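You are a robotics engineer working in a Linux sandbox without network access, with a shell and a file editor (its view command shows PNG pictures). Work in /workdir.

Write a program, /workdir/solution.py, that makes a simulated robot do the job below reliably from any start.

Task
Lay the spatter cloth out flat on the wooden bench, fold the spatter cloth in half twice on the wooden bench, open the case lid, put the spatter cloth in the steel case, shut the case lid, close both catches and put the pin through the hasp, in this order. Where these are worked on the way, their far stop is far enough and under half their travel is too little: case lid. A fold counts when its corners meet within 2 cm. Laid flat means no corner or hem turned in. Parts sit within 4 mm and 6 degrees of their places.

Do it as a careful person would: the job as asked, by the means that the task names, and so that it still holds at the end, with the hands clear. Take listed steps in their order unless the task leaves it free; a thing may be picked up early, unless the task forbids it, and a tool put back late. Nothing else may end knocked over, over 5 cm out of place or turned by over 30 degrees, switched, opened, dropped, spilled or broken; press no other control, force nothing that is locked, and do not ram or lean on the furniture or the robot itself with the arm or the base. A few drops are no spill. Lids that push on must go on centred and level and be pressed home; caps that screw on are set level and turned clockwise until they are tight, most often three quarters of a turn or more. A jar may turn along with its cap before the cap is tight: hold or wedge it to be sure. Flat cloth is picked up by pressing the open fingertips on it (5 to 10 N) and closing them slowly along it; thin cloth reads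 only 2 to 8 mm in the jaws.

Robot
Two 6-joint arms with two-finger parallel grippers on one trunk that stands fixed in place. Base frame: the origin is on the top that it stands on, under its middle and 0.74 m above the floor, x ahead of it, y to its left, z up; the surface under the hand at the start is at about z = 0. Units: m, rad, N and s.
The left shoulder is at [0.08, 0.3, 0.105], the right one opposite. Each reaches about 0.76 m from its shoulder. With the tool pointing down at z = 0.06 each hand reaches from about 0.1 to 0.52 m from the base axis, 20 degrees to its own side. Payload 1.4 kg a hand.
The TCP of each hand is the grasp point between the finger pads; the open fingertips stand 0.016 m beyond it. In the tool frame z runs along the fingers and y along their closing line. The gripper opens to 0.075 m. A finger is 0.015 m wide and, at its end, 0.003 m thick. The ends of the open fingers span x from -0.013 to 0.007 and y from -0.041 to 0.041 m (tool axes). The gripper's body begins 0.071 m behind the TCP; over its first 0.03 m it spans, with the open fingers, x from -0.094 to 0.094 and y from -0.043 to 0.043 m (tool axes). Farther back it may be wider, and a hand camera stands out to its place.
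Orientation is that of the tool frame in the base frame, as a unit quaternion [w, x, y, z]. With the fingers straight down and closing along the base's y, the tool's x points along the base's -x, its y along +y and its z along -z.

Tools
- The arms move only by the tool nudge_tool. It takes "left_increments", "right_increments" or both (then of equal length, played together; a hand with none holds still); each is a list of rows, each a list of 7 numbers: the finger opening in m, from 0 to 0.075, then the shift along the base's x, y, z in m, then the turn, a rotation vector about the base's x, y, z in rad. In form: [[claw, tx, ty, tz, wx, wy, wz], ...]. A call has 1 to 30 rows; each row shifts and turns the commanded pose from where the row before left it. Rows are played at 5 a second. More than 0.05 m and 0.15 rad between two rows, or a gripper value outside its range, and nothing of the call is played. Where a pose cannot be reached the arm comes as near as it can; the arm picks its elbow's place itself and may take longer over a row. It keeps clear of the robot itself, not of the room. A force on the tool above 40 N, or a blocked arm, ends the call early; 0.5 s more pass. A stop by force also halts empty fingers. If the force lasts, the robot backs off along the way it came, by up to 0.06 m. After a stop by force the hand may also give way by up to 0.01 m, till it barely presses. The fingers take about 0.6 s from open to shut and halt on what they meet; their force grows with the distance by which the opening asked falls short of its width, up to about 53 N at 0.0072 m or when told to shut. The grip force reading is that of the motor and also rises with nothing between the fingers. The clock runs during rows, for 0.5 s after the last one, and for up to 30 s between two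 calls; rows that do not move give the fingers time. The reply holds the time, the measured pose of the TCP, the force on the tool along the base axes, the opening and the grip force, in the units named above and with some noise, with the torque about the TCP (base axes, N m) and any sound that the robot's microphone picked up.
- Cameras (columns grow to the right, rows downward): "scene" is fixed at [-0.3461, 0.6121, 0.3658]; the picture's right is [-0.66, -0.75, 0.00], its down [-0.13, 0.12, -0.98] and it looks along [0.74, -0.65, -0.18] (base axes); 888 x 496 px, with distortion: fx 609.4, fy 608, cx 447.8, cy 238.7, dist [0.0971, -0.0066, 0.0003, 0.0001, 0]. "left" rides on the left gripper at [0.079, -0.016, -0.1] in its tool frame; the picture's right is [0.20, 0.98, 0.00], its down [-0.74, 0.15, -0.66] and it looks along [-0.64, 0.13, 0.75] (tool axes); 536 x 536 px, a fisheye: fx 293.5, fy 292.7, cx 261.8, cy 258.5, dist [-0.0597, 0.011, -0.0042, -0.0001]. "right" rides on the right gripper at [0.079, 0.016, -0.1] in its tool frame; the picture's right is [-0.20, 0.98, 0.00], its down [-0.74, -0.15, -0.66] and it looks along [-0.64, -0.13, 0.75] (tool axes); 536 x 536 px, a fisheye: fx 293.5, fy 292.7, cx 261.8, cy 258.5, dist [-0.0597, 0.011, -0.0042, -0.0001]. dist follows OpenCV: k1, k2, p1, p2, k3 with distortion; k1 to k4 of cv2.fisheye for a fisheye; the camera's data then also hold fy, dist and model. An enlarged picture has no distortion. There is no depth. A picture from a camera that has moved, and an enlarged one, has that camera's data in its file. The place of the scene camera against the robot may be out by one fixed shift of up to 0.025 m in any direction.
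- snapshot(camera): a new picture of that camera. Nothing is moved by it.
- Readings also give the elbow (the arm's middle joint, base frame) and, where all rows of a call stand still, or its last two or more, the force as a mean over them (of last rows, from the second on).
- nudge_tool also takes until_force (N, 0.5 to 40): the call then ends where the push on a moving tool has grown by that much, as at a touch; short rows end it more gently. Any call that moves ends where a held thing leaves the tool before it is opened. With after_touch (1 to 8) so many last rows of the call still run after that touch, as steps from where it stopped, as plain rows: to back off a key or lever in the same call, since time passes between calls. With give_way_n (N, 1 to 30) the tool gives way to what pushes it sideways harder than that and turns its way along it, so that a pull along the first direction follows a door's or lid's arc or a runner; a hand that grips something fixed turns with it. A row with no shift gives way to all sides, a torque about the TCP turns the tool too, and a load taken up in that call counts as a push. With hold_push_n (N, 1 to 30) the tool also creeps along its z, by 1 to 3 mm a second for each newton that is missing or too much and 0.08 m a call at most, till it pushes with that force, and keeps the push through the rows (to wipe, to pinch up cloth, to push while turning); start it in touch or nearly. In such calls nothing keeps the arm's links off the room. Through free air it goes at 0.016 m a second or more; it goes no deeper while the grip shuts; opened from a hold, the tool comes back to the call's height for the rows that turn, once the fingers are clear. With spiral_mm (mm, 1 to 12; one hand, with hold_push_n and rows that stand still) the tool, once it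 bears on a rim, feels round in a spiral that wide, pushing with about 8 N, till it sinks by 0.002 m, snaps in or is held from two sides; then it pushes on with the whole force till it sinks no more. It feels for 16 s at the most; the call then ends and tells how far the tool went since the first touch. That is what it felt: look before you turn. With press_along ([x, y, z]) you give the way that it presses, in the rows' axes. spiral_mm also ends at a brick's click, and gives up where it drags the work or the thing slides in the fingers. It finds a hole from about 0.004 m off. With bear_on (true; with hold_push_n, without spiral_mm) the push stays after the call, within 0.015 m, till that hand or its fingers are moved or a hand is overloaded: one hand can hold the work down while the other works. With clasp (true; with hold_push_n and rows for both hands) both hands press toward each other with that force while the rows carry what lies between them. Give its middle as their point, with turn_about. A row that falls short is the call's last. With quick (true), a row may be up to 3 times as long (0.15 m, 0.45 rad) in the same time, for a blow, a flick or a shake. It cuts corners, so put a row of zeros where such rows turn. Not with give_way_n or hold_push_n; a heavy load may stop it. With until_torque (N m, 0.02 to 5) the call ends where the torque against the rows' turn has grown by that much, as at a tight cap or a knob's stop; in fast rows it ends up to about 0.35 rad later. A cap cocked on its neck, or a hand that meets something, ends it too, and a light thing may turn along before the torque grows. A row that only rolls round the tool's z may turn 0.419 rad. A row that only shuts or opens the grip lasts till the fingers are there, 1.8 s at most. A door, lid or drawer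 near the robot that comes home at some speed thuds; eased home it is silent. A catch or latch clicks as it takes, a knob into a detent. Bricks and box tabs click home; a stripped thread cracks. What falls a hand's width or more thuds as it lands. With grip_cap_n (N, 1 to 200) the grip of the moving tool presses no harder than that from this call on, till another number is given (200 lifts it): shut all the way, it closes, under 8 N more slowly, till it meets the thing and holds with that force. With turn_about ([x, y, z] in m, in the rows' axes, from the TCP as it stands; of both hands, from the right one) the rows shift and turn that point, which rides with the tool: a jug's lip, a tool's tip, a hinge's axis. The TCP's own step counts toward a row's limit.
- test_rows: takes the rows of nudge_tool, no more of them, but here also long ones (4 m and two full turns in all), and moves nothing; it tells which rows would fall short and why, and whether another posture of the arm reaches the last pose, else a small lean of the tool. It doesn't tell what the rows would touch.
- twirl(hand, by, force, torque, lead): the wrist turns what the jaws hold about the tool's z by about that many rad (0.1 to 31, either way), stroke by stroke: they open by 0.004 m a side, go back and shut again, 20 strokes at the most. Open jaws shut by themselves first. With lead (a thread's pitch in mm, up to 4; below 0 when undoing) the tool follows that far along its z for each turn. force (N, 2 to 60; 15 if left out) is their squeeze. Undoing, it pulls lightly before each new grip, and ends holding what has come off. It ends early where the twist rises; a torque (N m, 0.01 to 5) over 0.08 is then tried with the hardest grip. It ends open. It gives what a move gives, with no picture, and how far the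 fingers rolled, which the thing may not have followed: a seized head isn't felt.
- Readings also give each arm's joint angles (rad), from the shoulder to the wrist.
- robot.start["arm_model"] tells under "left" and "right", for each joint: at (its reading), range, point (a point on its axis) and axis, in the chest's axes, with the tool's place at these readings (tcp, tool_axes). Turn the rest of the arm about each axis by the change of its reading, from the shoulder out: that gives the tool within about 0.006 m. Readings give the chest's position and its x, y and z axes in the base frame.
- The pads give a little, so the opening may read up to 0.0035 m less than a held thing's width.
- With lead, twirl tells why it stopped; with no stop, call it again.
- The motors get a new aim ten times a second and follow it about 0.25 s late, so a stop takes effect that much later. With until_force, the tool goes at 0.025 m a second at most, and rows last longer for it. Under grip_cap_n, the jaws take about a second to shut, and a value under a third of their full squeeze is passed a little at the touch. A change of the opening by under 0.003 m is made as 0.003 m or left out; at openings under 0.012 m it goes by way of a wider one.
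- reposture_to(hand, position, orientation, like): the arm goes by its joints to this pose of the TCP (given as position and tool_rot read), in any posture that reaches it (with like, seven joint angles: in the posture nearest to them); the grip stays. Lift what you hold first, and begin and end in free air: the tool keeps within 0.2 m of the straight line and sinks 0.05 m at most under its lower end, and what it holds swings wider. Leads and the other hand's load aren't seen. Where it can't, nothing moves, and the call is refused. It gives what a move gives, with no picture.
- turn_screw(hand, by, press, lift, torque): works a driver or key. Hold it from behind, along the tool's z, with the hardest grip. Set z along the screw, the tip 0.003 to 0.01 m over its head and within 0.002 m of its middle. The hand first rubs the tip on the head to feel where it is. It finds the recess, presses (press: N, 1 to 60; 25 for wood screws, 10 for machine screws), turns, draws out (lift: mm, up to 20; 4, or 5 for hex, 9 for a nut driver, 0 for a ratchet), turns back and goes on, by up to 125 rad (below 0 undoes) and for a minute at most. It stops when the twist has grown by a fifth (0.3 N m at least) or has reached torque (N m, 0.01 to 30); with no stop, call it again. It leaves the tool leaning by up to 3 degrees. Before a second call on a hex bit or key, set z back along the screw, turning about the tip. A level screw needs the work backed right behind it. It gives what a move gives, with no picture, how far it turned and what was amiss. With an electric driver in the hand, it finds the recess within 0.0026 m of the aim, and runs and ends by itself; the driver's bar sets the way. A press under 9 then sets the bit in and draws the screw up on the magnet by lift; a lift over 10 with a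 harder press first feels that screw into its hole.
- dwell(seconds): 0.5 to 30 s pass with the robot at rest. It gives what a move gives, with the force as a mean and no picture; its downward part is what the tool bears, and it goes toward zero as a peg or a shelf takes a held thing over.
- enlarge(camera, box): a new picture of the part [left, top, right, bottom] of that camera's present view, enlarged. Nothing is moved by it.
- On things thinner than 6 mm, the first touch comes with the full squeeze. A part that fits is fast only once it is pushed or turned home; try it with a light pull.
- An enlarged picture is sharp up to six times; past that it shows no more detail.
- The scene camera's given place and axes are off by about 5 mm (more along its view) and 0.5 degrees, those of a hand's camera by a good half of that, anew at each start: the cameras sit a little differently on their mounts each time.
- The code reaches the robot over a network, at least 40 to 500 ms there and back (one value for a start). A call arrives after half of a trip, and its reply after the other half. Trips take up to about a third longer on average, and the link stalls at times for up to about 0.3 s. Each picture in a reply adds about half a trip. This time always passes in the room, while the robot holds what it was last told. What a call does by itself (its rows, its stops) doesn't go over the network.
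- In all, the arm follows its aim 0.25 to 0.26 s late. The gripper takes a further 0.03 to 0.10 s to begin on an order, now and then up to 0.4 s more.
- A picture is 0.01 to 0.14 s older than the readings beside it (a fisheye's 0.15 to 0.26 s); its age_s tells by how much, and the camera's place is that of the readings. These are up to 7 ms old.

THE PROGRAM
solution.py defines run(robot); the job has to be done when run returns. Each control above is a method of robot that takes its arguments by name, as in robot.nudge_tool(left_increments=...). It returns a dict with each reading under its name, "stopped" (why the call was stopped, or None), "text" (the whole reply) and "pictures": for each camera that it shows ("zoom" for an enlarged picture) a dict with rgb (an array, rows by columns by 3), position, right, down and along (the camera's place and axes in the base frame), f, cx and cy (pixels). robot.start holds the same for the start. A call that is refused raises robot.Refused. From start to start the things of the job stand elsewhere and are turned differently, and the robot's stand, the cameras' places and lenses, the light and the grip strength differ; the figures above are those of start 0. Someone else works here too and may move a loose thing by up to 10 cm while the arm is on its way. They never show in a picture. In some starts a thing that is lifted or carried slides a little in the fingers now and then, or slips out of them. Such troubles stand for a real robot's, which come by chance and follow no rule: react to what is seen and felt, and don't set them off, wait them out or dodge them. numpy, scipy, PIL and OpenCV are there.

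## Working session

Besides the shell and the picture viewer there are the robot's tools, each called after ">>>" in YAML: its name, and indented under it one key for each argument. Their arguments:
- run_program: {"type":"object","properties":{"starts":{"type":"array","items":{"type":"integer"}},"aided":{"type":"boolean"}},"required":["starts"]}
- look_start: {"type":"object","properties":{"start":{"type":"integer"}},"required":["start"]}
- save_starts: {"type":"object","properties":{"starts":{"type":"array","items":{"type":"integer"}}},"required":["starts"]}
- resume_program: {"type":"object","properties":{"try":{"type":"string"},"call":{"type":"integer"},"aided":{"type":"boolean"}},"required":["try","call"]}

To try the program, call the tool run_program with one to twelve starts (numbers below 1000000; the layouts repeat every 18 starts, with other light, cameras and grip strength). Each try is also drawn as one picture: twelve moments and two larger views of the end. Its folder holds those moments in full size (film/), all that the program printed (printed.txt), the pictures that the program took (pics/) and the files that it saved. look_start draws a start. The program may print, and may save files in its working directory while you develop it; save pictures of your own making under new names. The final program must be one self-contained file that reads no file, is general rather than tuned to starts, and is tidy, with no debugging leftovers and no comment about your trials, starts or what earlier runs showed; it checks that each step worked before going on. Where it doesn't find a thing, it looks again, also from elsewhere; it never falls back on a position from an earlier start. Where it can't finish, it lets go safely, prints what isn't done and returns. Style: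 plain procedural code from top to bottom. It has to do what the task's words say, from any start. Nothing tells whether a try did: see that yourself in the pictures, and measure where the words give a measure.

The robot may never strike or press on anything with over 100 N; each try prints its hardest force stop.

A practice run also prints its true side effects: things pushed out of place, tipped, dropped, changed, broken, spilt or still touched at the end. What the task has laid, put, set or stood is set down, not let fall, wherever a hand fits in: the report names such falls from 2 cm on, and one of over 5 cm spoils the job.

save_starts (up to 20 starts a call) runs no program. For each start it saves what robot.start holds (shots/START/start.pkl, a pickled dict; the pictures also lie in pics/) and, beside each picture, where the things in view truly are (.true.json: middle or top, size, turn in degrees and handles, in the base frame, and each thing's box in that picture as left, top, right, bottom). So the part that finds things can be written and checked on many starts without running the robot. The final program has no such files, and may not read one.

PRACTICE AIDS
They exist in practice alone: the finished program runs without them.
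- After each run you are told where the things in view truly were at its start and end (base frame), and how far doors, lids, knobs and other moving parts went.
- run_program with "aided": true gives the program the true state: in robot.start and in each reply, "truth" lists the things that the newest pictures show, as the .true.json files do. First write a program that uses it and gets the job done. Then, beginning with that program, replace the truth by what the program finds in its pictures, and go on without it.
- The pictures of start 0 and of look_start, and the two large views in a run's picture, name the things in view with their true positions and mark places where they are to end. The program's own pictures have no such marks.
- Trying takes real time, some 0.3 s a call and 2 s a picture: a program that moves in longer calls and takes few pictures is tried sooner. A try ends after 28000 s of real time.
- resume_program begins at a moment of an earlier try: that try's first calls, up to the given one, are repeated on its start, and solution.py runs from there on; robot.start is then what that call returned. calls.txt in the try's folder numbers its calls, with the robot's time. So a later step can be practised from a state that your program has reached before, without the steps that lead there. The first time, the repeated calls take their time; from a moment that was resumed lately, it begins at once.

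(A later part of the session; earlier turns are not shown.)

```bash
cd /workdir; cat src/f_flat.py; cat src/e_see.py
```

```text
# ---------------------------------------------------------------- sliding the cloth on the bench

LANE = -0.33  # the middle line of the free bench, in the bench's frame


def out_from_robot(x):
    """The case frame's x for a place so far ahead of the robot."""
    return x - S.bench[0]


def away():
    return level(S.bench[2])


def plan_stroke(hand, start, end, shun=(0, 0, 0), other=False):
    """How the shut fingertips best slide from start to end, the hand leaning away from the direction `shun`.

    Returns the cost, the joint readings above the start, and those along the way."""
    share = np.array([0, 0, 0.33, 0.67, 1, 1])
    points = start + share[:, None] * (end - start) + np.array([HOVER, 0, 0, 0, 0, HOVER])[:, None] * UP
    best = np.zeros(5)
    for spread in (1, 0.4, 0.15):
        tries = best + np.linspace(0, spread, 150)[:, None] ** 0.5 * S.random.normal(size=(150, 5)) * [0.5, 0.3, 0.35, 0.2, 1.2]
        lean, swing = (tries[:, [k]] + tries[:, [k + 1]] * (share - 0.5) for k in (0, 2))
        R = hand_axes(heading(points - arm_base(hand)), lean) @ turn(0, swing) @ turn(2, tries[:, 4:])
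        q = joints_at(hand, points, R)
        cost = 2 + 2 * R[..., 2, 2] - 0.7 * R[..., 2] @ shun + 0.25 * (R[..., 0] @ unit(end - start)) ** 2
        cost = cost.mean(1) + strain(hand, q, 0, other=other).max(1) + 0.01 * tries[:, 4] ** 2
        best, path = tries[np.argmin(cost)], q[np.argmin(cost)]
    return SimpleNamespace(hand=hand, cost=cost.min(), above=path[0], whole=path, path=path[1:-1], start=start, end=end)


def set_on(stroke, push, from_outside=0.0):
    """Press the shut fingertips on the start of a stroke, coming in low from `from_outside` ahead of it."""
    hand, ahead = stroke.hand, from_outside * unit(stroke.end - stroke.start)
    R = true_tool(hand, stroke.above, S.errors[hand])[1]
    hover(hand, stroke.start + ahead, R, 0)
    bench = 0
    if from_outside:
        bear_down({hand: stroke.start + ahead}, 3)
        bench = min(tip_pose(hand)[0][2], 0.007)
        ease([hand], bench + 0.012, 0.002)
    bear_down({hand: stroke.start + bench * UP}, push)


def slide(strokes, push):
    """Run the strokes, and go on by what the soft arms have stayed behind."""
    pressing = dict(hold_push_n=push, press_along=[0, 0, -1])
    if not follow({s.hand: through(s.path, 6) for s in strokes}, 0.012, **pressing):
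        lags = {s.hand: (s.end - tip_pose(s.hand)[0]) * [1, 1, 0] for s in strokes}
        play({hand: [[0, *unit(lag) * np.clip(size(lag) - 0.01, 0, 0.04) / 4, 0, 0, 0]] * 4 for hand, lag in lags.items()}, **pressing)


def lift_off(hands):
    shift(hands, 0.09 * UP, 0.04)


def drag(moves, from_outside=0.0):
    """Press the cloth and slide it, with both hands at once if they can. moves: for each hand, start and end."""
    strokes, other = {}, False
    for hand in ("left", "right", "left") if len(moves) > 1 else moves:
        strokes[hand] = plan_stroke(hand, *moves[hand], other=other)
        other = strokes[hand].whole
    turns = [list(strokes.values())]
    if max(stroke.cost for stroke in turns[0]) > 3:
        turns = [[min((plan_stroke(hand, *move) for hand in SIDE), key=lambda stroke: stroke.cost)] for move in moves.values()]
    for strokes in turns:
        note("drag", *(x for s in strokes for x in (s.hand, s.cost, in_bench(s.start), in_bench(s.end))))  # dev
        if max(stroke.cost for stroke in strokes) <= 3:
            if len(strokes) == 1:
                park(OTHER[strokes[0].hand])
            for stroke in strokes[::-1]:
                set_on(stroke, 6, from_outside)
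            slide(strokes, 6)
            lift_off([stroke.hand for stroke in strokes])


def turn_cloth(middle, to, angle, push=5):
    """Press the open fingertips on the middle of the cloth, and turn it as they slide it to another place."""
    share = np.linspace(0, 1, 25)
    points = middle + share[:, None] * (to - middle)
    R = hand_axes(heading(middle - arm_base("right")) + np.linspace(-0.8, 0.8, 9)[:, None] + (share - 0.5) * angle)
    paths = joints_at("right", points, R)
    costs = strain("right", paths, OPEN).max(1) + 0.01 * abs(paths[..., 5]).max(1)
    note("turn", angle, costs.min())  # dev
    if not costs.min() < 3:
        return drag({"right": (middle, to)})
    hover("right", middle + 0.02 * UP, R[np.argmin(costs), 0], OPEN)
    bear_down({"right": middle + 0.003 * UP}, push)
    follow({"right": paths[np.argmin(costs)]}, 0.012, hold_push_n=push, press_along=[0, 0, -1])
    lift_off(["right"])


def near_edge(hand):
    """The bench frame's x from which on a hand can pinch a corner at its side of the lane."""
    for x in out_from_robot(np.arange(0.15, 0.26, 0.01)):
        point = grip_place(hand, at_bench(x, LANE + SIDE[hand] * CLOTH / 2), S.bench[2])
        if stance(hand, point, S.bench[2], BITE + GAP, other=False)[1] < 0.15:
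            break
    return x


def push_back(corners):
    """Slide corners that lie too near the robot away from it. True if there were any."""
    short = {hand: S.near[hand] - in_bench(corner)[0] for hand, corner in corners.items()}
    if max(short.values()) < 0.01:
        return False
    starts = {hand: corner * [1, 1, 0] + 0.062 * away() + 0.03 * SIDE[hand] * np.cross(away(), UP)
              for hand, corner in corners.items() if short[hand] > -0.01}
    drag({hand: (start, start + (max(short.values()) + 0.012) * away()) for hand, start in starts.items()})
    return True


# ---------------------------------------------------------------- taking a hem and laying it down

INSET = 0.018  # from a corner to the grip, along the hem
BITE, GAP = 0.038, 0.012  # from the hem to the finger on the cloth, and to the finger on the bench
TUCK = 0.031  # how far the hem springs out from the fingertips when they open
HANG = 0.273  # how far the cloth hangs below them


def grip_place(hand, corner, way):
    """Where a hand pinches a corner, closing along the heading `way` into the cloth."""
    return corner * [1, 1, 0] + (BITE - GAP) / 2 * level(way) + INSET * level(way - SIDE[hand] * np.pi / 2)


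def is_bare(view, point):
    spots = square(point, 0.01)[None]
    return sample(view, wooden(view) * unhidden(view), spots).mean() > 0.7


def take_corners(ends, tilt=0.0, scoop=False):
    """Pinch two corners, each across its own hem as far as the arms allow. True if both are held."""
    square_on = heading(into_cloth({hand: end["point"] for hand, end in ends.items()}))
    for share in (1, 0.6, 0.3, 0):
        ways = {hand: square_on + share * wrap(heading(end["inward"]) + SIDE[hand] * np.pi / 4 - square_on)
                for hand, end in ends.items()}
        points = {hand: grip_place(hand, end["point"], ways[hand]) for hand, end in ends.items()}
        axes, cost = stances(points, ways, BITE + GAP, tilt)
        if cost < 2:
            break
    note("take", cost, share, wrap(ways["left"] - square_on), wrap(ways["right"] - square_on))  # dev
    if cost > 4:
        return False
    for hand in ("right", "left"):
        hover(hand, points[hand], axes[hand], BITE + GAP)
    for hand, end in ends.items():
        view = look(hand)
        seen = corner_near(view, end["point"], end["inward"])
        if seen is not None:
            points[hand] = grip_place(hand, seen[0], ways[hand])
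        elif is_bare(view, end["point"] + 0.03 * end["inward"]):
            return False
    if not pinch(points, scoop * level(square_on)):
        let_go(SIDE)
        return False
    for hand in SIDE:
        turn_held([hand], S.bench[2] - ways[hand])
    return True


def hang(x):
    """Lift the held hem over the lane and draw it taut. Returns the places at x on the bench for the hands."""
    span = min(size(between_hands()), 0.26) - 0.01
    places = abreast(max(x, out_from_robot(0.31)), LANE, HANG + 0.03, span)
    carry({hand: [(tip_pose(hand)[0] + place) / 2 + 0.04 * UP, place] for hand, place in places.items()}, step=0.025)
    if all(map(holds, SIDE)):
        span = stretch(0.266) - 0.004
    scene()  # dev
    return abreast(x, LANE, 0, span)


def draw(places, way, path, within=0.002, **options):
    """Take the hands through steps (ahead, height) from their places on the bench, and settle them at the last."""
    routes = {hand: [place + ahead * way + z * UP for ahead, z in path] for hand, place in places.items()}
    carry(routes, **options)
    settle({hand: route[-1] for hand, route in routes.items()}, within)


def lay_sheet():
    """Hang the cloth by its held hem and lay it down toward the robot."""
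    reach = out_from_robot(0.45 + 0.2 * max(S.bench[1] - 0.095, 0))
    places = hang(min(LEAFLET_X - 0.015, S.near["right"] + CLOTH, reach))
    draw(places, -away(), [(-0.02, HANG + 0.01)], 0.006)
    draw(places, -away(), [(-0.01, HANG - 0.016), (0.03, HANG - 0.04), (0.13, HANG - 0.11), (0.21, 0.072), (HANG, RELEASE)])
    let_go(SIDE)


def lay_lower_half():
    """Hang the cloth by its held hem and lay its lower half down away from the robot. Returns the start's places."""
    places = hang(min(out_from_robot(0.27), LEAFLET_X - 0.19))
    draw(places, away(), [(-0.018, HANG + 0.014)], 0.004, step=0.012)
    path = [(0.016, HANG - 0.014), (0.055, 0.235), (0.125, 0.18), (0.2, 0.1), (0.145, 0.092)]
    draw(places, away(), path, 0.006)
    return places


def swap_hems():
    """Lay the held cloth down so that its other hem lies nearest."""
    draw(lay_lower_half(), away(), [(0.1, 0.065), (0.085, RELEASE)], 0.006)
    let_go(SIDE)


# ---------------------------------------------------------------- laying the cloth flat

def near_ends(corners, mask):
    """The cloth's near left and near right corner; where none is seen, the rim's outermost point there."""
    rim, options = rim_of(mask), {}
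    for hand, side in SIDE.items():
        inward = level(S.bench[2] - side * np.pi / 4)
        outermost = dict(point=rim[np.argmin(rim @ inward)], inward=inward, doubt=4.5, rough=1, seen=False)
        options[hand] = [dict(end, cost=end["doubt"] + (end["point"] - outermost["point"]) @ inward / 0.03 - 2 * end["inward"] @ inward)
                         for end in [outermost] + [dict(corner, seen=True) for corner in corners] if end["inward"] @ inward > 0.35]
    pairs = [(left, right) for left in options["left"] for right in options["right"]]
    return dict(zip(SIDE, min(pairs, key=lambda pair: pair[0]["cost"] + pair[1]["cost"] + 9 * (
        pair[0]["inward"] @ pair[1]["inward"] < -0.7) + 20 * (size(pair[0]["point"] - pair[1]["point"]) < 0.09))))


def hems_between(corners, mask):
    """How doubtful it is that a whole hem lies straight between two corners, and these; the surest first."""
    hems, rim = [], rim_of(mask)
    for pair in itertools.permutations(corners, 2):
        ends = {hand: corner["point"] for hand, corner in zip(SIDE, pair)}
        way = into_cloth(ends)
        askew = [wrap(heading(corner["inward"]) - heading(way) + side * np.pi / 4) for corner, side in zip(pair, (1, -1))]
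        short, bulge = CLOTH - size(ends["right"] - ends["left"]), -((rim - ends["left"]) @ way).min()
        hems.append((pair[0]["doubt"] + pair[1]["doubt"] + abs(np.array(askew)).sum() / 0.3 + max(short / 0.03, -short / 0.008)
                     + bulge / 0.015, ends))
    return sorted(hems, key=lambda hem: hem[0])


def best_hem(corners, mask, just_laid):
    """By how much the cloth must turn for the hem that is best to take to face the robot; None if none is seen."""
    options = []
    for doubt, ends in hems_between(corners, mask):
        angle = wrap(S.bench[2] - heading(into_cloth(ends)))
        note("hem", doubt, angle, *map(truth_of, ends.values())) if doubt < 18 else 0  # dev
        if doubt < 14:
            options.append((doubt + 2.5 * abs(np.sin(angle)) + (0.5 if just_laid else -1.5) * np.cos(angle), angle))
    return min(options)[1] if options else None


def pull_out(ends):
    """Draw the two near corners toward the robot and apart."""
    moves = {}
    for hand, end in ends.items():
        start = end["point"] * [1, 1, 0] + (0.014 if end["seen"] and end["rough"] > 0.05 else 0.021) * end["inward"]
        x = in_bench(start)[0]
        x = min(x, np.clip(x - 0.035, S.near[hand] + 0.015, S.near["right"] + 0.035))
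        moves[hand] = start, at_bench(x, LANE + SIDE[hand] * 0.131), end["inward"]
    drag(moves, 0.03)


def is_flat(mask):
    """True if an outline is that of the whole cloth, out to each corner."""
    corners = outer_corners(mask)
    sides, diagonals = size(corners - np.roll(corners, 1, 0)), size(corners[:2] - corners[2:])
    note("flat?", spread_of(mask), sides, diagonals)  # dev
    return spread_of(mask) > 0.955 and sides.min() > 0.925 * CLOTH and diagonals.min() > 0.945 * np.sqrt(2) * CLOTH


def lane_middle():
    return at_bench(out_from_robot(0.315), LANE)


def turn_heap(views, mask):
    """Turn the heap so that a corner of it points to the near left or the near right. Returns a new survey."""
    corners = sure_corners(views)
    aim = S.bench[2] + np.pi / 4 - (heading(corners[0]["inward"]) if corners else 0)
    to_turn = 1.7 + wrap(aim - 1.7, np.pi / 2)
    for _ in range(3):
        if to_turn < 0.55:
            break
        turn_cloth(middle_of(mask), lane_middle(), min(1.15 * to_turn, 2.3))
        before, (views, mask) = mask, survey(lane_middle())
        to_turn -= turn_between(before, mask)
        state("turned"); note("to_turn", to_turn)  # dev
    return views, mask


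def take_near_corners(views, mask):
    """Draw out the two corners that lie nearest and pinch them. Returns if both are held, and if they lay clean."""
    pulls, tilts = 0, [0, 0, 0.05, -0.03, 0.05]
    while tilts:
        ends = near_ends(sure_corners(views), mask)
        span = size(ends["left"]["point"] - ends["right"]["point"])
        note("ends", span, *(x for e in ends.values() for x in (truth_of(e["point"]), e["doubt"], e["rough"])))  # dev
        clean = span > 0.27 and max(end["rough"] for end in ends.values()) < 0.07
        if not clean and pulls < 2 + (span < 0.25 or not all(end["seen"] for end in ends.values())):
            pull_out(ends)
            pulls += 1
        else:
            tilt = tilts.pop(0)
            if (len(tilts) < 2 or not push_back({hand: end["point"] for hand, end in ends.items()})) and take_corners(ends, tilt):
                return True, clean
            pulls -= not clean
        views, mask = survey(middle_of(mask))
        state("near")  # dev
    return False, False


def lay_flat():
    """Hang the cloth by two corners and lay it down, till it lies flat. Returns a survey of it."""
    lays, turns = 0, 0
    for attempt in range(14):
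        views, mask = survey(lane_middle())
        state("flat")  # dev
        if is_flat(mask):
            return views, mask
        angle = best_hem(sure_corners(views), mask, lays > 0) if attempt else None
        if angle is None and spread_of(mask) < 0.42 and not attempt % 4:
            views, mask = turn_heap(views, mask)
        elif angle is not None and 0.55 < abs(angle) < 2.5 and turns < 3:
            turn_cloth(middle_of(mask), lane_middle(), np.clip(2 * angle, -2.3, 2.3))
            lays, turns = 0, turns + 1
            continue
        turns, swap = 0, lays > 0 if angle is None else abs(angle) >= 2.5
        with another_try():
            held, clean = take_near_corners(views, mask)
            swap = lays > 1 or swap and not clean
            note("SWAP" if swap else "LAY", held, clean)  # dev
            if held:
                swap_hems() if swap else lay_sheet()
                lays = 0 if swap else lays + 1
    raise Failed("the cloth does not lie flat")


# ---------------------------------------------------------------- seeing the cloth

CLOTH = 0.303  # its side
CELL = 0.001
MAP_X, MAP_Y = np.arange(-0.40, 0.25, CELL), np.arange(-0.70, 0.0, CELL)  # in the bench's frame


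def tints(view):
    """How much redder than green, and how much greener than blue, each pixel is; and the same for the wood."""
    rgb = np.log(cv2.GaussianBlur(view["rgb"].astype(np.float32), (0, 0), 0.8) + 3)
    red, yellow = rgb[..., 0] - rgb[..., 1], rgb[..., 1] - rgb[..., 2]
    wood = (red > 0.08) & (red < 0.33) & (yellow > 0.2) & (yellow < 0.55)
    usual = (np.median(red[wood]), np.median(yellow[wood])) if wood.sum() > 3000 else (0.2, 0.35)
    return red - usual[0], yellow - usual[1]


def orangeness(view):
    """About 1 on the cloth and 0 on the wood."""
    red, yellow = tints(view)
    return np.where(red > yellow + 0.4, 0, (red - 0.4 * yellow) / 0.21)


def wooden(view):
    red, yellow = tints(view)
    return (abs(red) < 0.1) & (abs(yellow) < 0.17) & (orangeness(view) < 0.5)


def unhidden(view):
    """The pixels that are inside the lens's circle and not behind the fingers or an arm."""
    mask = np.zeros(view["rgb"].shape[:2], np.uint8)
    cv2.circle(mask, (int(view["cx"]), int(view["cy"])), 272, 1, -1)
    mask[:3] = mask[:, :3] = mask[:, -3:] = mask[355:] = 0
    p, R = true_tool(view["hand"], view["q"], S.errors[view["hand"]])
    finger = np.array([[0.009, -0.002, 0.019], [0.009, 0.006, 0.019], [0.009, 0.03, -0.054], [0.009, 0.03, -0.07],
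                       [-0.05, -0.002, -0.06], [-0.013, -0.002, 0.016]]) + [0, view["grip"] / 2, 0]
    for side in (1, -1):
        cv2.fillPoly(mask, [project(view, p + (finger * [1, side, 1]) @ R.T).round().astype(np.int32)], 0)
    small = rays(view, np.mgrid[0:mask.shape[0]:4, 0:mask.shape[1]:4][::-1].transpose(1, 2, 0) + 1.5)
    hidden = behind_arms(view["eye"], small.reshape(-1, 3), *view["arms"]).reshape(small.shape[:2])
    return mask * ~cv2.resize(hidden.astype(np.uint8), mask.shape[::-1], interpolation=cv2.INTER_NEAREST).astype(bool)


def map_points(z=0.001):
    return at_bench(MAP_X[:, None], MAP_Y, z)


def from_map(pixels, z=0.001):
    return at_bench(MAP_X[0] + CELL * pixels[..., 1], MAP_Y[0] + CELL * pixels[..., 0], z)


def cloth_map(views, z=0.001):
    """The bench cells that the cloth covers in every view that shows them."""
    points = map_points(z)
    seen = [sample(view, unhidden(view), points) > 0.99 for view in views]
    orange = np.min([np.where(s, sample(view, orangeness(view), points), 9) for view, s in zip(views, seen)], 0)
    seen = np.any(seen, 0)
    mask = cv2.morphologyEx((seen & (orange > 0.5)).astype(np.uint8), cv2.MORPH_CLOSE, np.ones((5, 5)))
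    parts = blobs(mask, 3000)
    return cv2.drawContours(0 * mask, [outline(parts[0])], -1, 1, -1) if parts else None


def corners_of(mask):
    """The sharp, square corners of an outline, each with its two straight edges and how far these run."""
    line = from_map(outline(mask).astype(float))
    run = np.r_[0, np.cumsum(size(np.diff(line[::5], axis=0)))]
    line = np.stack([np.interp(np.arange(0, run[-1], CELL), np.interp(np.arange(len(line)) / 5, np.arange(len(run)), run), c)
                     for c in line.T], -1)
    ahead, behind = unit(np.roll(line, -18, 0) - line), unit(np.roll(line, 18, 0) - line)
    sharp = np.where(np.cross(ahead, behind)[:, 2] > 0, (ahead * behind).sum(1), -1)
    found = []
    for k in np.nonzero((sharp > -0.55) & (sharp >= np.max([np.roll(sharp, s) for s in range(-14, 15)], 0)))[0]:
        edges = []
        for way in (1, -1):
            side = line[(k + way * np.arange(4, 330)) % len(line)]
            for count in (22, 30, 45, 70, 100, 130, 160, 190, 210, 230, 250, 270, 290):
                middle = side[:count].mean(0)
                along = np.linalg.svd(side[:count] - middle, full_matrices=False)[2][0]
                bow = size(np.cross(side[:count] - middle, along)).max()
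                if count > 22 and bow > 0.0015 + 0.015 * count * CELL:
                    break
                if count <= 45:
                    edge = dict(middle=middle, along=along * np.sign(along @ (middle - line[k])), bow=bow)
                edge["run"] = (count + 4) * CELL
            edges.append(edge)
        a, b = edges
        skew = np.arcsin(np.clip(a["along"] @ b["along"], -1, 1))
        if abs(skew) < 0.6:
            gone = np.linalg.lstsq(np.c_[a["along"], -b["along"]], b["middle"] - a["middle"], rcond=None)[0][0]
            point = a["middle"] + gone * a["along"]
            doubt = abs(skew) / 0.2 + size(line - point).min() / 0.004 + (a["bow"] + b["bow"]) / 0.004
            found.append(dict(point=point, edges=edges, inward=unit(a["along"] + b["along"]), doubt=doubt))
    return found


def roughness(view, points):
    """How strongly the cloth's shading breaks at a grid of points 1 mm apart: hems and creases stand out."""
    shade = np.log(sample(view, view["rgb"].sum(-1, dtype=np.float32), points) + 10)
    return abs(cv2.GaussianBlur(shade, (0, 0), 1.2) - cv2.GaussianBlur(shade, (0, 0), 3))


def corners_in(view):
    """The corners that one view shows clear of anything that hides the cloth, with how rough each is."""
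    mask, found = cloth_map([view]), []
    for corner in [] if mask is None else corners_of(mask):
        a, b = (edge["along"] for edge in corner["edges"])
        steps = np.arange(-0.006, 0.06, CELL)
        patch = corner["point"] + steps[:, None, None] * a + steps[:, None] * b
        seen = sample(view, unhidden(view), patch) > 0.99
        if seen[:25, :25].all():
            inner = roughness(view, patch[10:, 10:])[3:-10, 3:-10][seen[13:-10, 13:-10]]
            found.append(dict(corner, rough=np.percentile(inner, 97)))
    return found


def sure_corners(views):
    """The corners on which views from different sides agree, and which so lie on the bench; the surest first."""
    sightings = sorted((c for view in views for c in corners_in(view)), key=lambda c: c["doubt"])
    sure = []
    while sightings:
        first = sightings[0]
        alike = [size(c["point"] - first["point"]) < 0.01 and c["inward"] @ first["inward"] > 0.9 for c in sightings]
        group = [c for c, same in zip(sightings, alike) if same]
        sightings = [c for c, same in zip(sightings, alike) if not same]
        if len(group) > 1:
            points, rough = np.array([c["point"] for c in group]), min(c["rough"] for c in group)
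            doubt = np.mean([c["doubt"] for c in group]) + size(points.std(0)) / 0.003 + min(rough / 0.06, 1.5)
            sure.append(dict(first, point=points.mean(0), rough=rough, doubt=doubt))
    return sorted(sure, key=lambda c: c["doubt"])


def survey(middle):
    """Views of the cloth, sought first about `middle`, that show all its rim twice; and its outline."""
    park("left")
    views, spots = [], square(middle, 0.36)
    for _ in range(4):
        views.append(look_over("right", spots, views))
        mask = cloth_map(views)
        if mask is None:
            spots = square(middle, 0.5, 7)
            continue
        rim = outline(cv2.dilate(mask, np.ones((15, 15))))
        spots = from_map(rim[::len(rim) // 36])
        if (np.sum([shows("right", view["q"], spots)[0] for view in views], 0) >= 2).all():
            break
    if mask is None:
        raise Failed("the cloth was not found")
    return views, mask


def rim_of(mask):
    return from_map(outline(mask).astype(float))


def middle_of(mask):
    return from_map(np.argwhere(mask).mean(0)[::-1], 0)


def corner_near(view, point, inward, reach=0.03):
    """The square corner that a view shows about a point, as (place, inward), or None."""
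    steps, fits = np.arange(-reach, reach + 0.02, CELL), []
    orange, clear = np.clip(orangeness(view), 0, 1), unhidden(view)
    for angle in np.arange(-0.3, 0.31, 0.05):
        a, b = level(heading(inward) + angle - np.pi / 4), level(heading(inward) + angle + np.pi / 4)
        patch = point + steps[:, None, None] * a + steps[:, None] * b
        seen = (sample(view, clear, patch) > 0.99) & (size(patch - point - 0.01 * inward) < reach + 0.008)
        votes = (2 * sample(view, orange, patch) - 1) * seen
        within = votes[::-1, ::-1].cumsum(0).cumsum(1)[::-1, ::-1]
        i, j = np.unravel_index(np.argmax(within), within.shape)
        wrong = np.maximum(votes, 0).sum() - within[i, j]
        edges = min(seen[max(i - 3, 0), j:j + 25].sum(), seen[i:i + 25, max(j - 3, 0)].sum())
        if min(i, j) > 2 and edges > 8 and within[i, j] > 120 and wrong < 0.15 * within[i, j]:
            fits.append((wrong, patch[i, j] - CELL / 2 * (a + b), unit(a + b)))
    note("corner_near", *((min(f[0] for f in fits), min(fits, key=lambda fit: fit[0])[1] - point) if fits else ()))  # dev
    return min(fits, key=lambda fit: fit[0])[1:] if fits else None


def into_cloth(corners):
    """The way into the cloth from the hem between a left and a right corner."""
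    return np.cross(UP, unit(corners["right"] - corners["left"]) * [1, 1, 0])


def end_in(views, corners, reach=0.04):
    """Fit a square end as broad as these corners are apart to the bare wood that the views show round it.

    Returns its corners, and how far inside it the wood reaches on average."""
    middle, breadth = (corners["left"] + corners["right"]) / 2, size(corners["right"] - corners["left"])
    ahead, aside = np.arange(-reach, reach + 0.02, CELL), np.arange(-breadth / 2 - reach, breadth / 2 + reach, CELL)
    layers = [(view, wooden(view) * clear, (orangeness(view) > 0.5) * clear) for view in views for clear in [unhidden(view)]]
    count, fits = int(breadth / CELL), []
    for angle in np.arange(-0.25, 0.251, 0.01):
        way = level(heading(into_cloth(corners)) + angle)
        patch = middle + ahead[:, None, None] * way + aside[:, None] * np.cross(way, UP)
        wood = np.max([sample(view, bare, patch) for view, bare, _ in layers], 0)
        cloth = np.max([sample(view, orange, patch) for view, _, orange in layers], 0) * (1 - wood)
        wood_in, cloth_in = (cells[::-1].cumsum(0)[::-1].cumsum(1) for cells in (wood, cloth))
        wood_in, cloth_in = (cells[:, count:] - cells[:, :-count] for cells in (wood_in, cloth_in))
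        cost = 2 * wood_in + cloth.sum() - cloth_in
        i, j = np.unravel_index(np.argmin(cost), cost.shape)
        ends = {"left": patch[i, j] - CELL / 2 * way, "right": patch[i, j + count] - CELL / 2 * way}
        fits.append((cost[i, j], ends, wood_in[i, j] / count * CELL if cloth_in[i, j] > 8 * count else 1))
    return min(fits, key=lambda fit: fit[0])[1:]


def bundle(mask):
    """The least rectangle round an outline: its corners from the near left one counterclockwise, and its sides."""
    box = from_map(cv2.boxPoints(cv2.minAreaRect(outline(mask))))
    box = box[np.argsort((heading(box - box.mean(0)) - S.bench[2] - np.pi / 2) % (2 * np.pi))]
    return box, size(box[[1, 3]] - box[0])


def outer_corners(mask):
    """The points of an outline that reach farthest toward the corners of its rectangle, in the same order."""
    rim, (box, _) = rim_of(mask), bundle(mask)
    sides = unit(box - np.roll(box, 1, 0))
    return rim[np.argmax(rim @ (sides - np.roll(sides, -1, 0)).T, 0)] * [1, 1, 0]


def spread_of(mask):
    """The share of the whole cloth's area that an outline covers."""
    return mask.sum() * (CELL / CLOTH) ** 2


def turn_between(before, after):
    """By how much an outline has turned counterclockwise since an earlier one."""
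    angles, reaches = np.radians(np.arange(0, 360, 5)), []
    for mask in (before, after):
        rim = rim_of(mask) - middle_of(mask)
        reaches.append([(size(rim) * (abs(wrap(heading(rim) - angle)) < 0.07)).max() for angle in angles])
    steps = np.arange(-4, 28)
    return angles[1] * steps[np.argmax([np.corrcoef(np.roll(reaches[0], k), reaches[1])[0, 1] for k in steps])]
```

```bash
cd /workdir; cat src/i_pin.py; cat src/z_main.py; ls; ls tries | tail -15
```

```text
# ---------------------------------------------------------------- the pin

HASP = (0, -0.1265, 0.054)  # the top of its hole
PIN_RADIUS, PIN_REACH = 0.0075, 0.041  # of the head; from the head's middle to the point
PIN_SLANT = 0.55
PIN_HOVER = 0.102  # the fingertips' height when the pin's point hangs just clear of the hasp


def yellowness(view):
    red, yellow = tints(view)
    return np.where(red < 0.35, yellow, 0)


def pins_in(view):
    """The pins that a view shows lying on the bench: the middle of the head, the way to the point, and a score."""
    found, (red, yellow) = [], tints(view)
    for part in blobs(yellowness(view) > 0.55, 12)[:8]:
        rim = on_plane(view, outline(part), PIN_RADIUS)
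        head = on_plane(view, np.argwhere(part).mean(0)[::-1], PIN_RADIUS)
        if not 0.007 < size(rim - head).max() < 0.019:
            continue
        ways = level(np.radians(np.arange(0, 360, 1.0)))
        shank = head + ways[:, None] * np.arange(0.015, 0.038, 0.001)[:, None]
        aside = np.cross(UP, ways)[:, None]
        steel = [np.mean([sample(view, -yellow - red, shank + d * aside).mean(1) for d in ds], 0)
                 for ds in ((-0.0015, 0, 0.0015), (-0.0065,), (0.0065,))]
        score = steel[0] - np.maximum(steel[1], steel[2]).clip(0)
        best = np.argmax(score)
        near = (ways @ ways[best] > 0.96) * np.maximum(score - score[best] / 2, 0)
        note("pin?", in_bench(head), score[best], np.degrees(heading(ways[best])), size(rim - head).max())  # dev
        if score[best] > 0.12:
            found.append(SimpleNamespace(head=head, way=unit(near @ ways), score=score[best]))
    return sorted(found, key=lambda pin: -pin.score)


def close_up(hand, point, span):
    """An enlarged picture of so wide a part of the room about a point."""
    view = dict(S.robot.start["pictures"][hand])
    view["eye"], view["axes"] = true_camera(hand, joints(hand), S.errors[hand])
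    half = max(span / 2 / size(point - view["eye"]) * view["f"], 45)
    middle = np.clip(project(view, point), half, np.array(view["rgb"].shape[1::-1]) - 1 - half)
    return look(hand, [*(middle - half), *(middle + half)])


def find_pin():
    """Look for the pin where it was last, then all over the free bench."""
    places = [(0.15, 0.13, "left"), (0.17, -0.05, "left"), (0.3, -0.15, "right"), (0.3, -0.35, "right"), (0.3, 0.25, "left")]
    if S.pin is not None:
        places.insert(0, (*S.pin[:2], "left" if in_bench(S.pin)[1] > -0.16 else "right"))
    for x, y, hand in 2 * places:
        park(OTHER[hand])
        pins = [pin for pin in pins_in(look_over(hand, square([x, y, 0], 0.2), distance=0.3)) if in_bench(pin.head)[1] < FIXTURE_Y]
        if pins:
            pin = pin_seen(hand, pins[0]) or pins[0]
            S.pin = pin.head
            return pin
    raise Failed("the pin was not found")


def pin_seen(hand, pin):
    """The pin as an enlarged picture shows it, or None if it is no longer about there."""
    pins = [p for p in pins_in(close_up(hand, pin.head + 0.015 * pin.way, 0.14)) if size(p.head - pin.head) < 0.02]
    t = D.truth["locking pin"]; note("pin", *((pins[0].head + 0.016 * pins[0].way - in_truth(t["centre"]), np.degrees(heading(pins[0].way)), t["yaw"]) if pins else ()))  # dev
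    return pins[0] if pins else None


def grip_cost(hand, tips, R):
    """The cost of standing at these places with these tool axes, and of coming down on them."""
    cost = 0
    for rise in (0, 0.05):
        q = joints_at(hand, tips + rise * UP, R)
        cost = cost + strain(hand, q, 0.03, 0.01, other=False) + 0.02 * np.nan_to_num((q[..., 4:] ** 2).sum(-1))
    return cost


def head_grip(head, way):
    """The right hand's place and axes for a slanting grip in which the pin can be stood upright."""
    return head * [1, 1, 0] + 0.005 * way + 0.005 * UP, hand_axes(heading(-way), -PIN_SLANT)


def shank_grip(head, way, along=0.027, skew=0.0, lean=0.0):
    """A hand's place and axes for a grip across the pin's shank."""
    R = hand_axes(heading(way) + skew, lean)
    return (head + along * way + 0.005 * R[..., 0]) * [1, 1, 0] + 0.01 * abs(lean) * UP, R


def take_pin(hand, pin, grip):
    """Close a hand on the pin, at the place that `grip` gives for it, and lift it. True if it is then held."""
    tip, R = grip(pin.head, pin.way)
    park(OTHER[hand])
    travel(hand, joints_at(hand, tip + 0.05 * UP, R), grip=0.03, floor=0.03)
    seen = pin_seen(hand, pin)
    if seen is None or seen.way @ pin.way < 0.9:
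        return False
    tip, R = grip(seen.head, seen.way)
    go(hand, tip + 0.02 * UP, R, step=0.02)
    settle({hand: tip + 0.018 * UP}, 0.001)
    shift([hand], -0.016 * UP, 0.008)
    settle({hand: tip + 0.001 * UP}, 0.0015)
    fingers([hand], [0.024, 0.018, 0.012, 0.006, 0, 0, 0])
    S.held[hand] = tip_pose(hand)[1]
    look(hand)  # dev
    shift([hand], 0.05 * UP, 0.015)
    return holds_pin(hand)


def holds_pin(hand):
    return S.grip[hand] == 0 and 0.002 < width(hand) < 0.02


def set_down(hand, tip, R):
    """Lay the held pin on the bench."""
    travel(hand, joints_at(hand, tip + 0.05 * UP, R), floor=0.025)
    go(hand, tip + 0.014 * UP, R, step=0.015)
    settle({hand: tip + 0.012 * UP}, 0.002)
    shift([hand], -0.01 * UP, 0.006)
    settle({hand: tip + 0.001 * UP}, 0.002)
    fingers([hand], [0.012, 0.018, 0.024, 0.03])
    shift([hand], 0.07 * UP, 0.02)


def move_pin(pin, heads, ways, costs):
    """Take the pin by its shank and lay it as it costs least, of these places and ways."""
    grips = list(itertools.product((0.027, 0.036), (0, np.pi, -0.5, 0.5, np.pi - 0.5, np.pi + 0.5), np.arange(-0.6, 0.61, 0.2)))
    options = []
    for hand in SIDE:
        firsts = [grip_cost(hand, *shank_grip(pin.head, pin.way, *g)) + 30 * g[0] + 3 * np.sin(g[1]) ** 2 + g[2] ** 2 for g in grips]
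        for k in np.argsort(firsts)[:6]:
            along, skew, lean = grips[k]
            tips, R = shank_grip(heads, ways, along, np.pi * round(skew / np.pi), lean)
            totals = firsts[k] + grip_cost(hand, tips, R) + costs
            best = np.argmin(totals)
            options.append((totals[best], hand, grips[k], tips[best], R[best], heads[best]))
    cost, hand, grip, tip, R, head = min(options, key=lambda option: option[0])
    note("move_pin", hand, cost, grip, in_bench(pin.head), in_bench(head))  # dev
    if take_pin(hand, pin, lambda *seen: shank_grip(*seen, *grip)):
        set_down(hand, tip, R)
        S.pin = head


def pin_places(xs, ys):
    """Places in the bench's frame, each with the pin turned all round."""
    x, y, yaw = (a.ravel() for a in np.meshgrid(xs, ys, np.radians(np.arange(0, 360, 15))))
    return at_bench(x, y, PIN_RADIUS), level(yaw)


def clear_lane():
    """If the pin lies where the cloth is to be spread, lay it beside the case."""
    for _ in range(4):
        pin = find_pin()
        if in_bench([pin.head, pin.head + PIN_REACH * pin.way])[:, 1].min() > LANE + CLOTH / 2 + 0.018:
            return
        heads, ways = pin_places([max(-0.19, out_from_robot(0.14))], [-0.08, -0.04, 0])
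        with another_try():
            move_pin(pin, heads, ways, np.maximum(ways @ away(), 0))


def bring_pin(pin):
    """Lay the pin where the right hand can take it by its head, or at least by its shank."""
    heads, ways = pin_places(out_from_robot(np.array([0.17, 0.22, 0.27, 0.32])), [-0.3, -0.26, -0.22, -0.17])
    by_head = sum(grip_cost("right", *head_grip(heads, ways @ turn(2, off))) for off in (-0.25, 0, 0.25))
    by_shank = 3 + grip_cost("right", *shank_grip(heads, ways))
    move_pin(pin, heads, ways, np.minimum(by_head, by_shank))


def hole_in(view, aside):
    """Where a view shows the hasp's hole, dark within its ring; None if it does not."""
    steps, ahead = np.arange(-0.03, 0.03, 0.0002), np.cross(UP, aside)
    points = at_case(*HASP) + steps[:, None, None] * ahead + steps[70:-70, None] * aside
    shade = np.log(sample(view, view["rgb"].min(-1), points) + 20)
    x, y = np.mgrid[-36:37, -36:37] * 0.0002
    ring = abs(np.hypot(x, y) - 0.0058) < 0.001
    parts = [np.hypot(x, y) < 0.0038] + [ring & (side > 0.004) for side in (x, -x, y, -y)]
    hole, *round_it = (cv2.filter2D(shade, -1, part.astype(np.float32) / part.sum()) for part in parts)
    score = (np.min(round_it, 0) + np.mean(round_it, 0)) / 2 - hole
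    note("hole", score.max(), np.unravel_index(np.argmax(score), score.shape))  # dev
    return points[np.unravel_index(np.argmax(score), score.shape)] if score.max() > 0.15 else None


def shank_in(view, aside):
    """Where along `aside` the line of the hanging pin's shank meets the hasp's top, and its slope."""
    heights, steps, fits = np.arange(0.016, 0.036, 0.0004), np.arange(-0.016, 0.016, 0.0001), []
    colours = np.log(view["rgb"].astype(np.float32) + 20)
    for slope in np.arange(-0.35, 0.351, 0.01):
        points = at_case(*HASP) + heights[:, None, None] * (UP + slope * aside) + steps[:, None] * aside
        band = sample(view, colours, points)
        edges = np.sqrt(size(band[:, 6:] - band[:, :-6])).mean(0)
        pairs = np.minimum(edges[60:], edges[:-60]) + 0.3 * (edges[60:] + edges[:-60])
        fits.append((pairs.max() - 0.1 * slope ** 2, steps[33 + np.argmax(pairs)], slope))
    note("shank", *max(fits))  # dev
    return max(fits)[1:]


def watch_hasp():
    """Bring the left camera to where it sees the hasp across the right camera's line of sight."""
    hole = at_case(*HASP)
    q = viewpoints("left", hole, 0.18, 0.36, 16000, (0.7, 1.3))
    clear, ways = shows("left", q, hole + np.array([[0, 0, 0], [0, 0, 0.015]]))
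    sight = to_frame(S.case, hole - np.linspace(0, 1, 30)[:, None] * ways[:, :1])
    handle = box_distance(sight, [-0.052, -0.072, 0], [0.052, -0.058, 0.088]).min(1)
    other = unit((hole - true_camera("right", joints("right"), S.errors["right"])[0]) * [1, 1, 0])
    across = abs(np.cross(unit(ways[:, 0] * [1, 1, 0]), other)[:, 2])
    worth = clear.all(1) * np.clip(handle / 0.02, 0, 1) * across / (0.3 + size(ways[:, 0]))
    note("watch", worth.max(), across[np.argmax(worth)], ways[np.argmax(worth), 0])  # dev
    travel("left", q[np.argmax(worth)])


def aim_pin():
    """Set the hanging pin upright over the hole, as both cameras show them. Returns the hole as the left one sees it."""
    for _ in range(6):
        sights = []
        for hand in ("right", "left"):
            view = close_up(hand, at_case(*HASP) + 0.016 * UP, 0.075)
            aside = unit(np.cross(at_case(*HASP) - view["eye"], UP))
            hole, (offset, slope) = hole_in(view, aside), shank_in(view, aside)
            if hole is None or not holds_pin("right"):
                return None
            sights.append([*aside, (hole - at_case(*HASP)) @ aside - offset, slope])
        miss, lean = np.linalg.lstsq(np.array(sights)[:, :3], np.array(sights)[:, 3:], rcond=None)[0].T
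        note("aim", miss, lean, "truth", in_truth(D.truth["locking pin"]["centre"]) - in_truth(np.array(D.truth["steel case"]["centre"]) * [1, 1, 0] + turn(2, np.radians(D.truth["steel case"]["yaw"])) @ HASP), D.truth["locking pin"].get("tilt"))  # dev
        if size(miss) < 0.001 and size(lean) < 0.07:
            return hole
        tip, R = tip_pose("right")
        if size(lean) > 0.05:
            miss -= 0.05 * lean
            go("right", tip + miss, spin(np.cross(lean, UP)) @ R, step=0.005)
        settle({"right": (tip + miss) * [1, 1, 0] + PIN_HOVER * UP}, 0.0005)
    return None


def lower_pin():
    """Lower the aimed pin. True if it went through the hasp; if it met something, it is raised again."""
    above = tip_pose("right")[0] * [1, 1, 0] + PIN_HOVER * UP
    for depth in (0.004, 0.009, 0.015, 0.025, 0.036):
        aim = above - depth * UP
        settle({"right": aim}, 0.0008 + 0.04 * depth)
        if tip_pose("right")[0][2] > aim[2] + 0.004:
            note("blocked at", depth, tip_pose("right")[0] - aim)  # dev
            shift(["right"], 0.015 * UP + depth * UP, 0.01)
            settle({"right": above})
            return False
    return True


def stand_pin():
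    """Carry the pin, held by its head, to hang upright over the hasp."""
    way = unit(S.held["right"].T @ np.cross(S.held["right"][:, 1], UP))
    way *= np.sign(way[0])
    R = turn(2, np.radians(np.arange(0, 360, 10))) @ spin(unit(np.cross(way, -UP)) * np.arccos(-way[2]))
    tips = at_case(*HASP[:2]) + 0.003 * R[:, :, 2] * [1, 1, 0] + (PIN_HOVER - 0.036) * UP
    q = joints_at("right", tips, R)
    centres, radii = body("right", q, 0.03)
    close = radii + 0.008 - box_distance(to_frame(S.case, centres), [-0.112, -0.14, 0], [0.112, 0.12, 0.065])
    cost = sum(strain("right", joints_at("right", tips + z * UP, R), 0.03, 0.01, case=False, other=False) for z in (0, 0.07))
    cost += np.nan_to_num(2000 * (np.maximum(close[:, 6:], 0) ** 2).sum(1) + 0.05 * (q[:, 4:] ** 2).sum(1), nan=1e6)
    tip, R = tips[np.argmin(cost)] + 0.036 * UP, R[np.argmin(cost)]
    note("insert", cost.min(), R[:, 2], R[:, 0])  # dev
    travel("right", joints_at("right", tip + 0.035 * UP, R), floor=0.025)
    go("right", tip + 0.006 * UP, R, step=0.012)
    settle({"right": tip})


def sits_on(hole):
    """True if the left camera shows the pin's head right on this hole."""
    head = hole + 0.009 * UP
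    view = close_up("left", head, 0.09)
    note("sits", [size(np.cross(rays(view, np.argwhere(part).mean(0)[::-1]), head - view["eye"])) for part in blobs(yellowness(view) > 0.55, 200)[:3]], in_truth(D.truth["locking pin"]["centre"]) - at_case(*HASP), D.truth["locking pin"].get("tilt"))  # dev
    return any(size(np.cross(rays(view, np.argwhere(part).mean(0)[::-1]), head - view["eye"])) < 0.006
               for part in blobs(yellowness(view) > 0.55, 200)[:3])


def insert_pin(pin):
    """Take the pin by its head and put it through the hasp. True if it is seen to sit there."""
    locate_case("right")
    if not take_pin("right", pin, head_grip):
        return False
    stand_pin()
    for _ in range(5):
        if not holds_pin("right"):
            return False
        watch_hasp()
        hole = aim_pin()
        if hole is not None and lower_pin():
            fingers(["right"], [0.018, 0.03, 0.03])
            shift(["right"], 0.02 * UP - 0.06 * tip_pose("right")[1][:, 2], 0.02)
            return sits_on(hole)
    park("left")
    shift(["right"], 0.03 * UP)
    set_down("right", *head_grip(pin.head, pin.way))
    return False


def pin_the_hasp():
    for _ in range(12):
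        pin = find_pin()
        with another_try():
            if grip_cost("right", *head_grip(pin.head, pin.way)) > 1:
                bring_pin(pin)
            elif insert_pin(pin):
                return
    raise Failed("the pin is not through the hasp")


# ---------------------------------------------------------------- the job

def get_ready():
    find_case()
    S.near = {hand: near_edge(hand) for hand in SIDE}
    clear_lane()


def run(robot):
    begin(robot)
    steps = [(get_ready, "find the things"), (fold_twice, "lay the cloth flat and fold it twice"),
             (open_lid, "open the lid"), (stow, "put the cloth in the case"), (shut_lid, "shut the lid"),
             (close_catches, "close the catches"), (pin_the_hasp, "put the pin through the hasp")]
    try:
        while steps:
            steps[0][0]()
            steps.pop(0)
        for hand in SIDE:
            park(hand)
        print("Done.")
    except (Failed, robot.Refused) as why:
        print(f"Stopped: {why}. Not done: {', '.join(name for _, name in steps) or 'nothing'}.")
        put_down()
dev
pics
runs
shots
solution.py
src
start0ls: cannot access 'tries': No such file or directory
```

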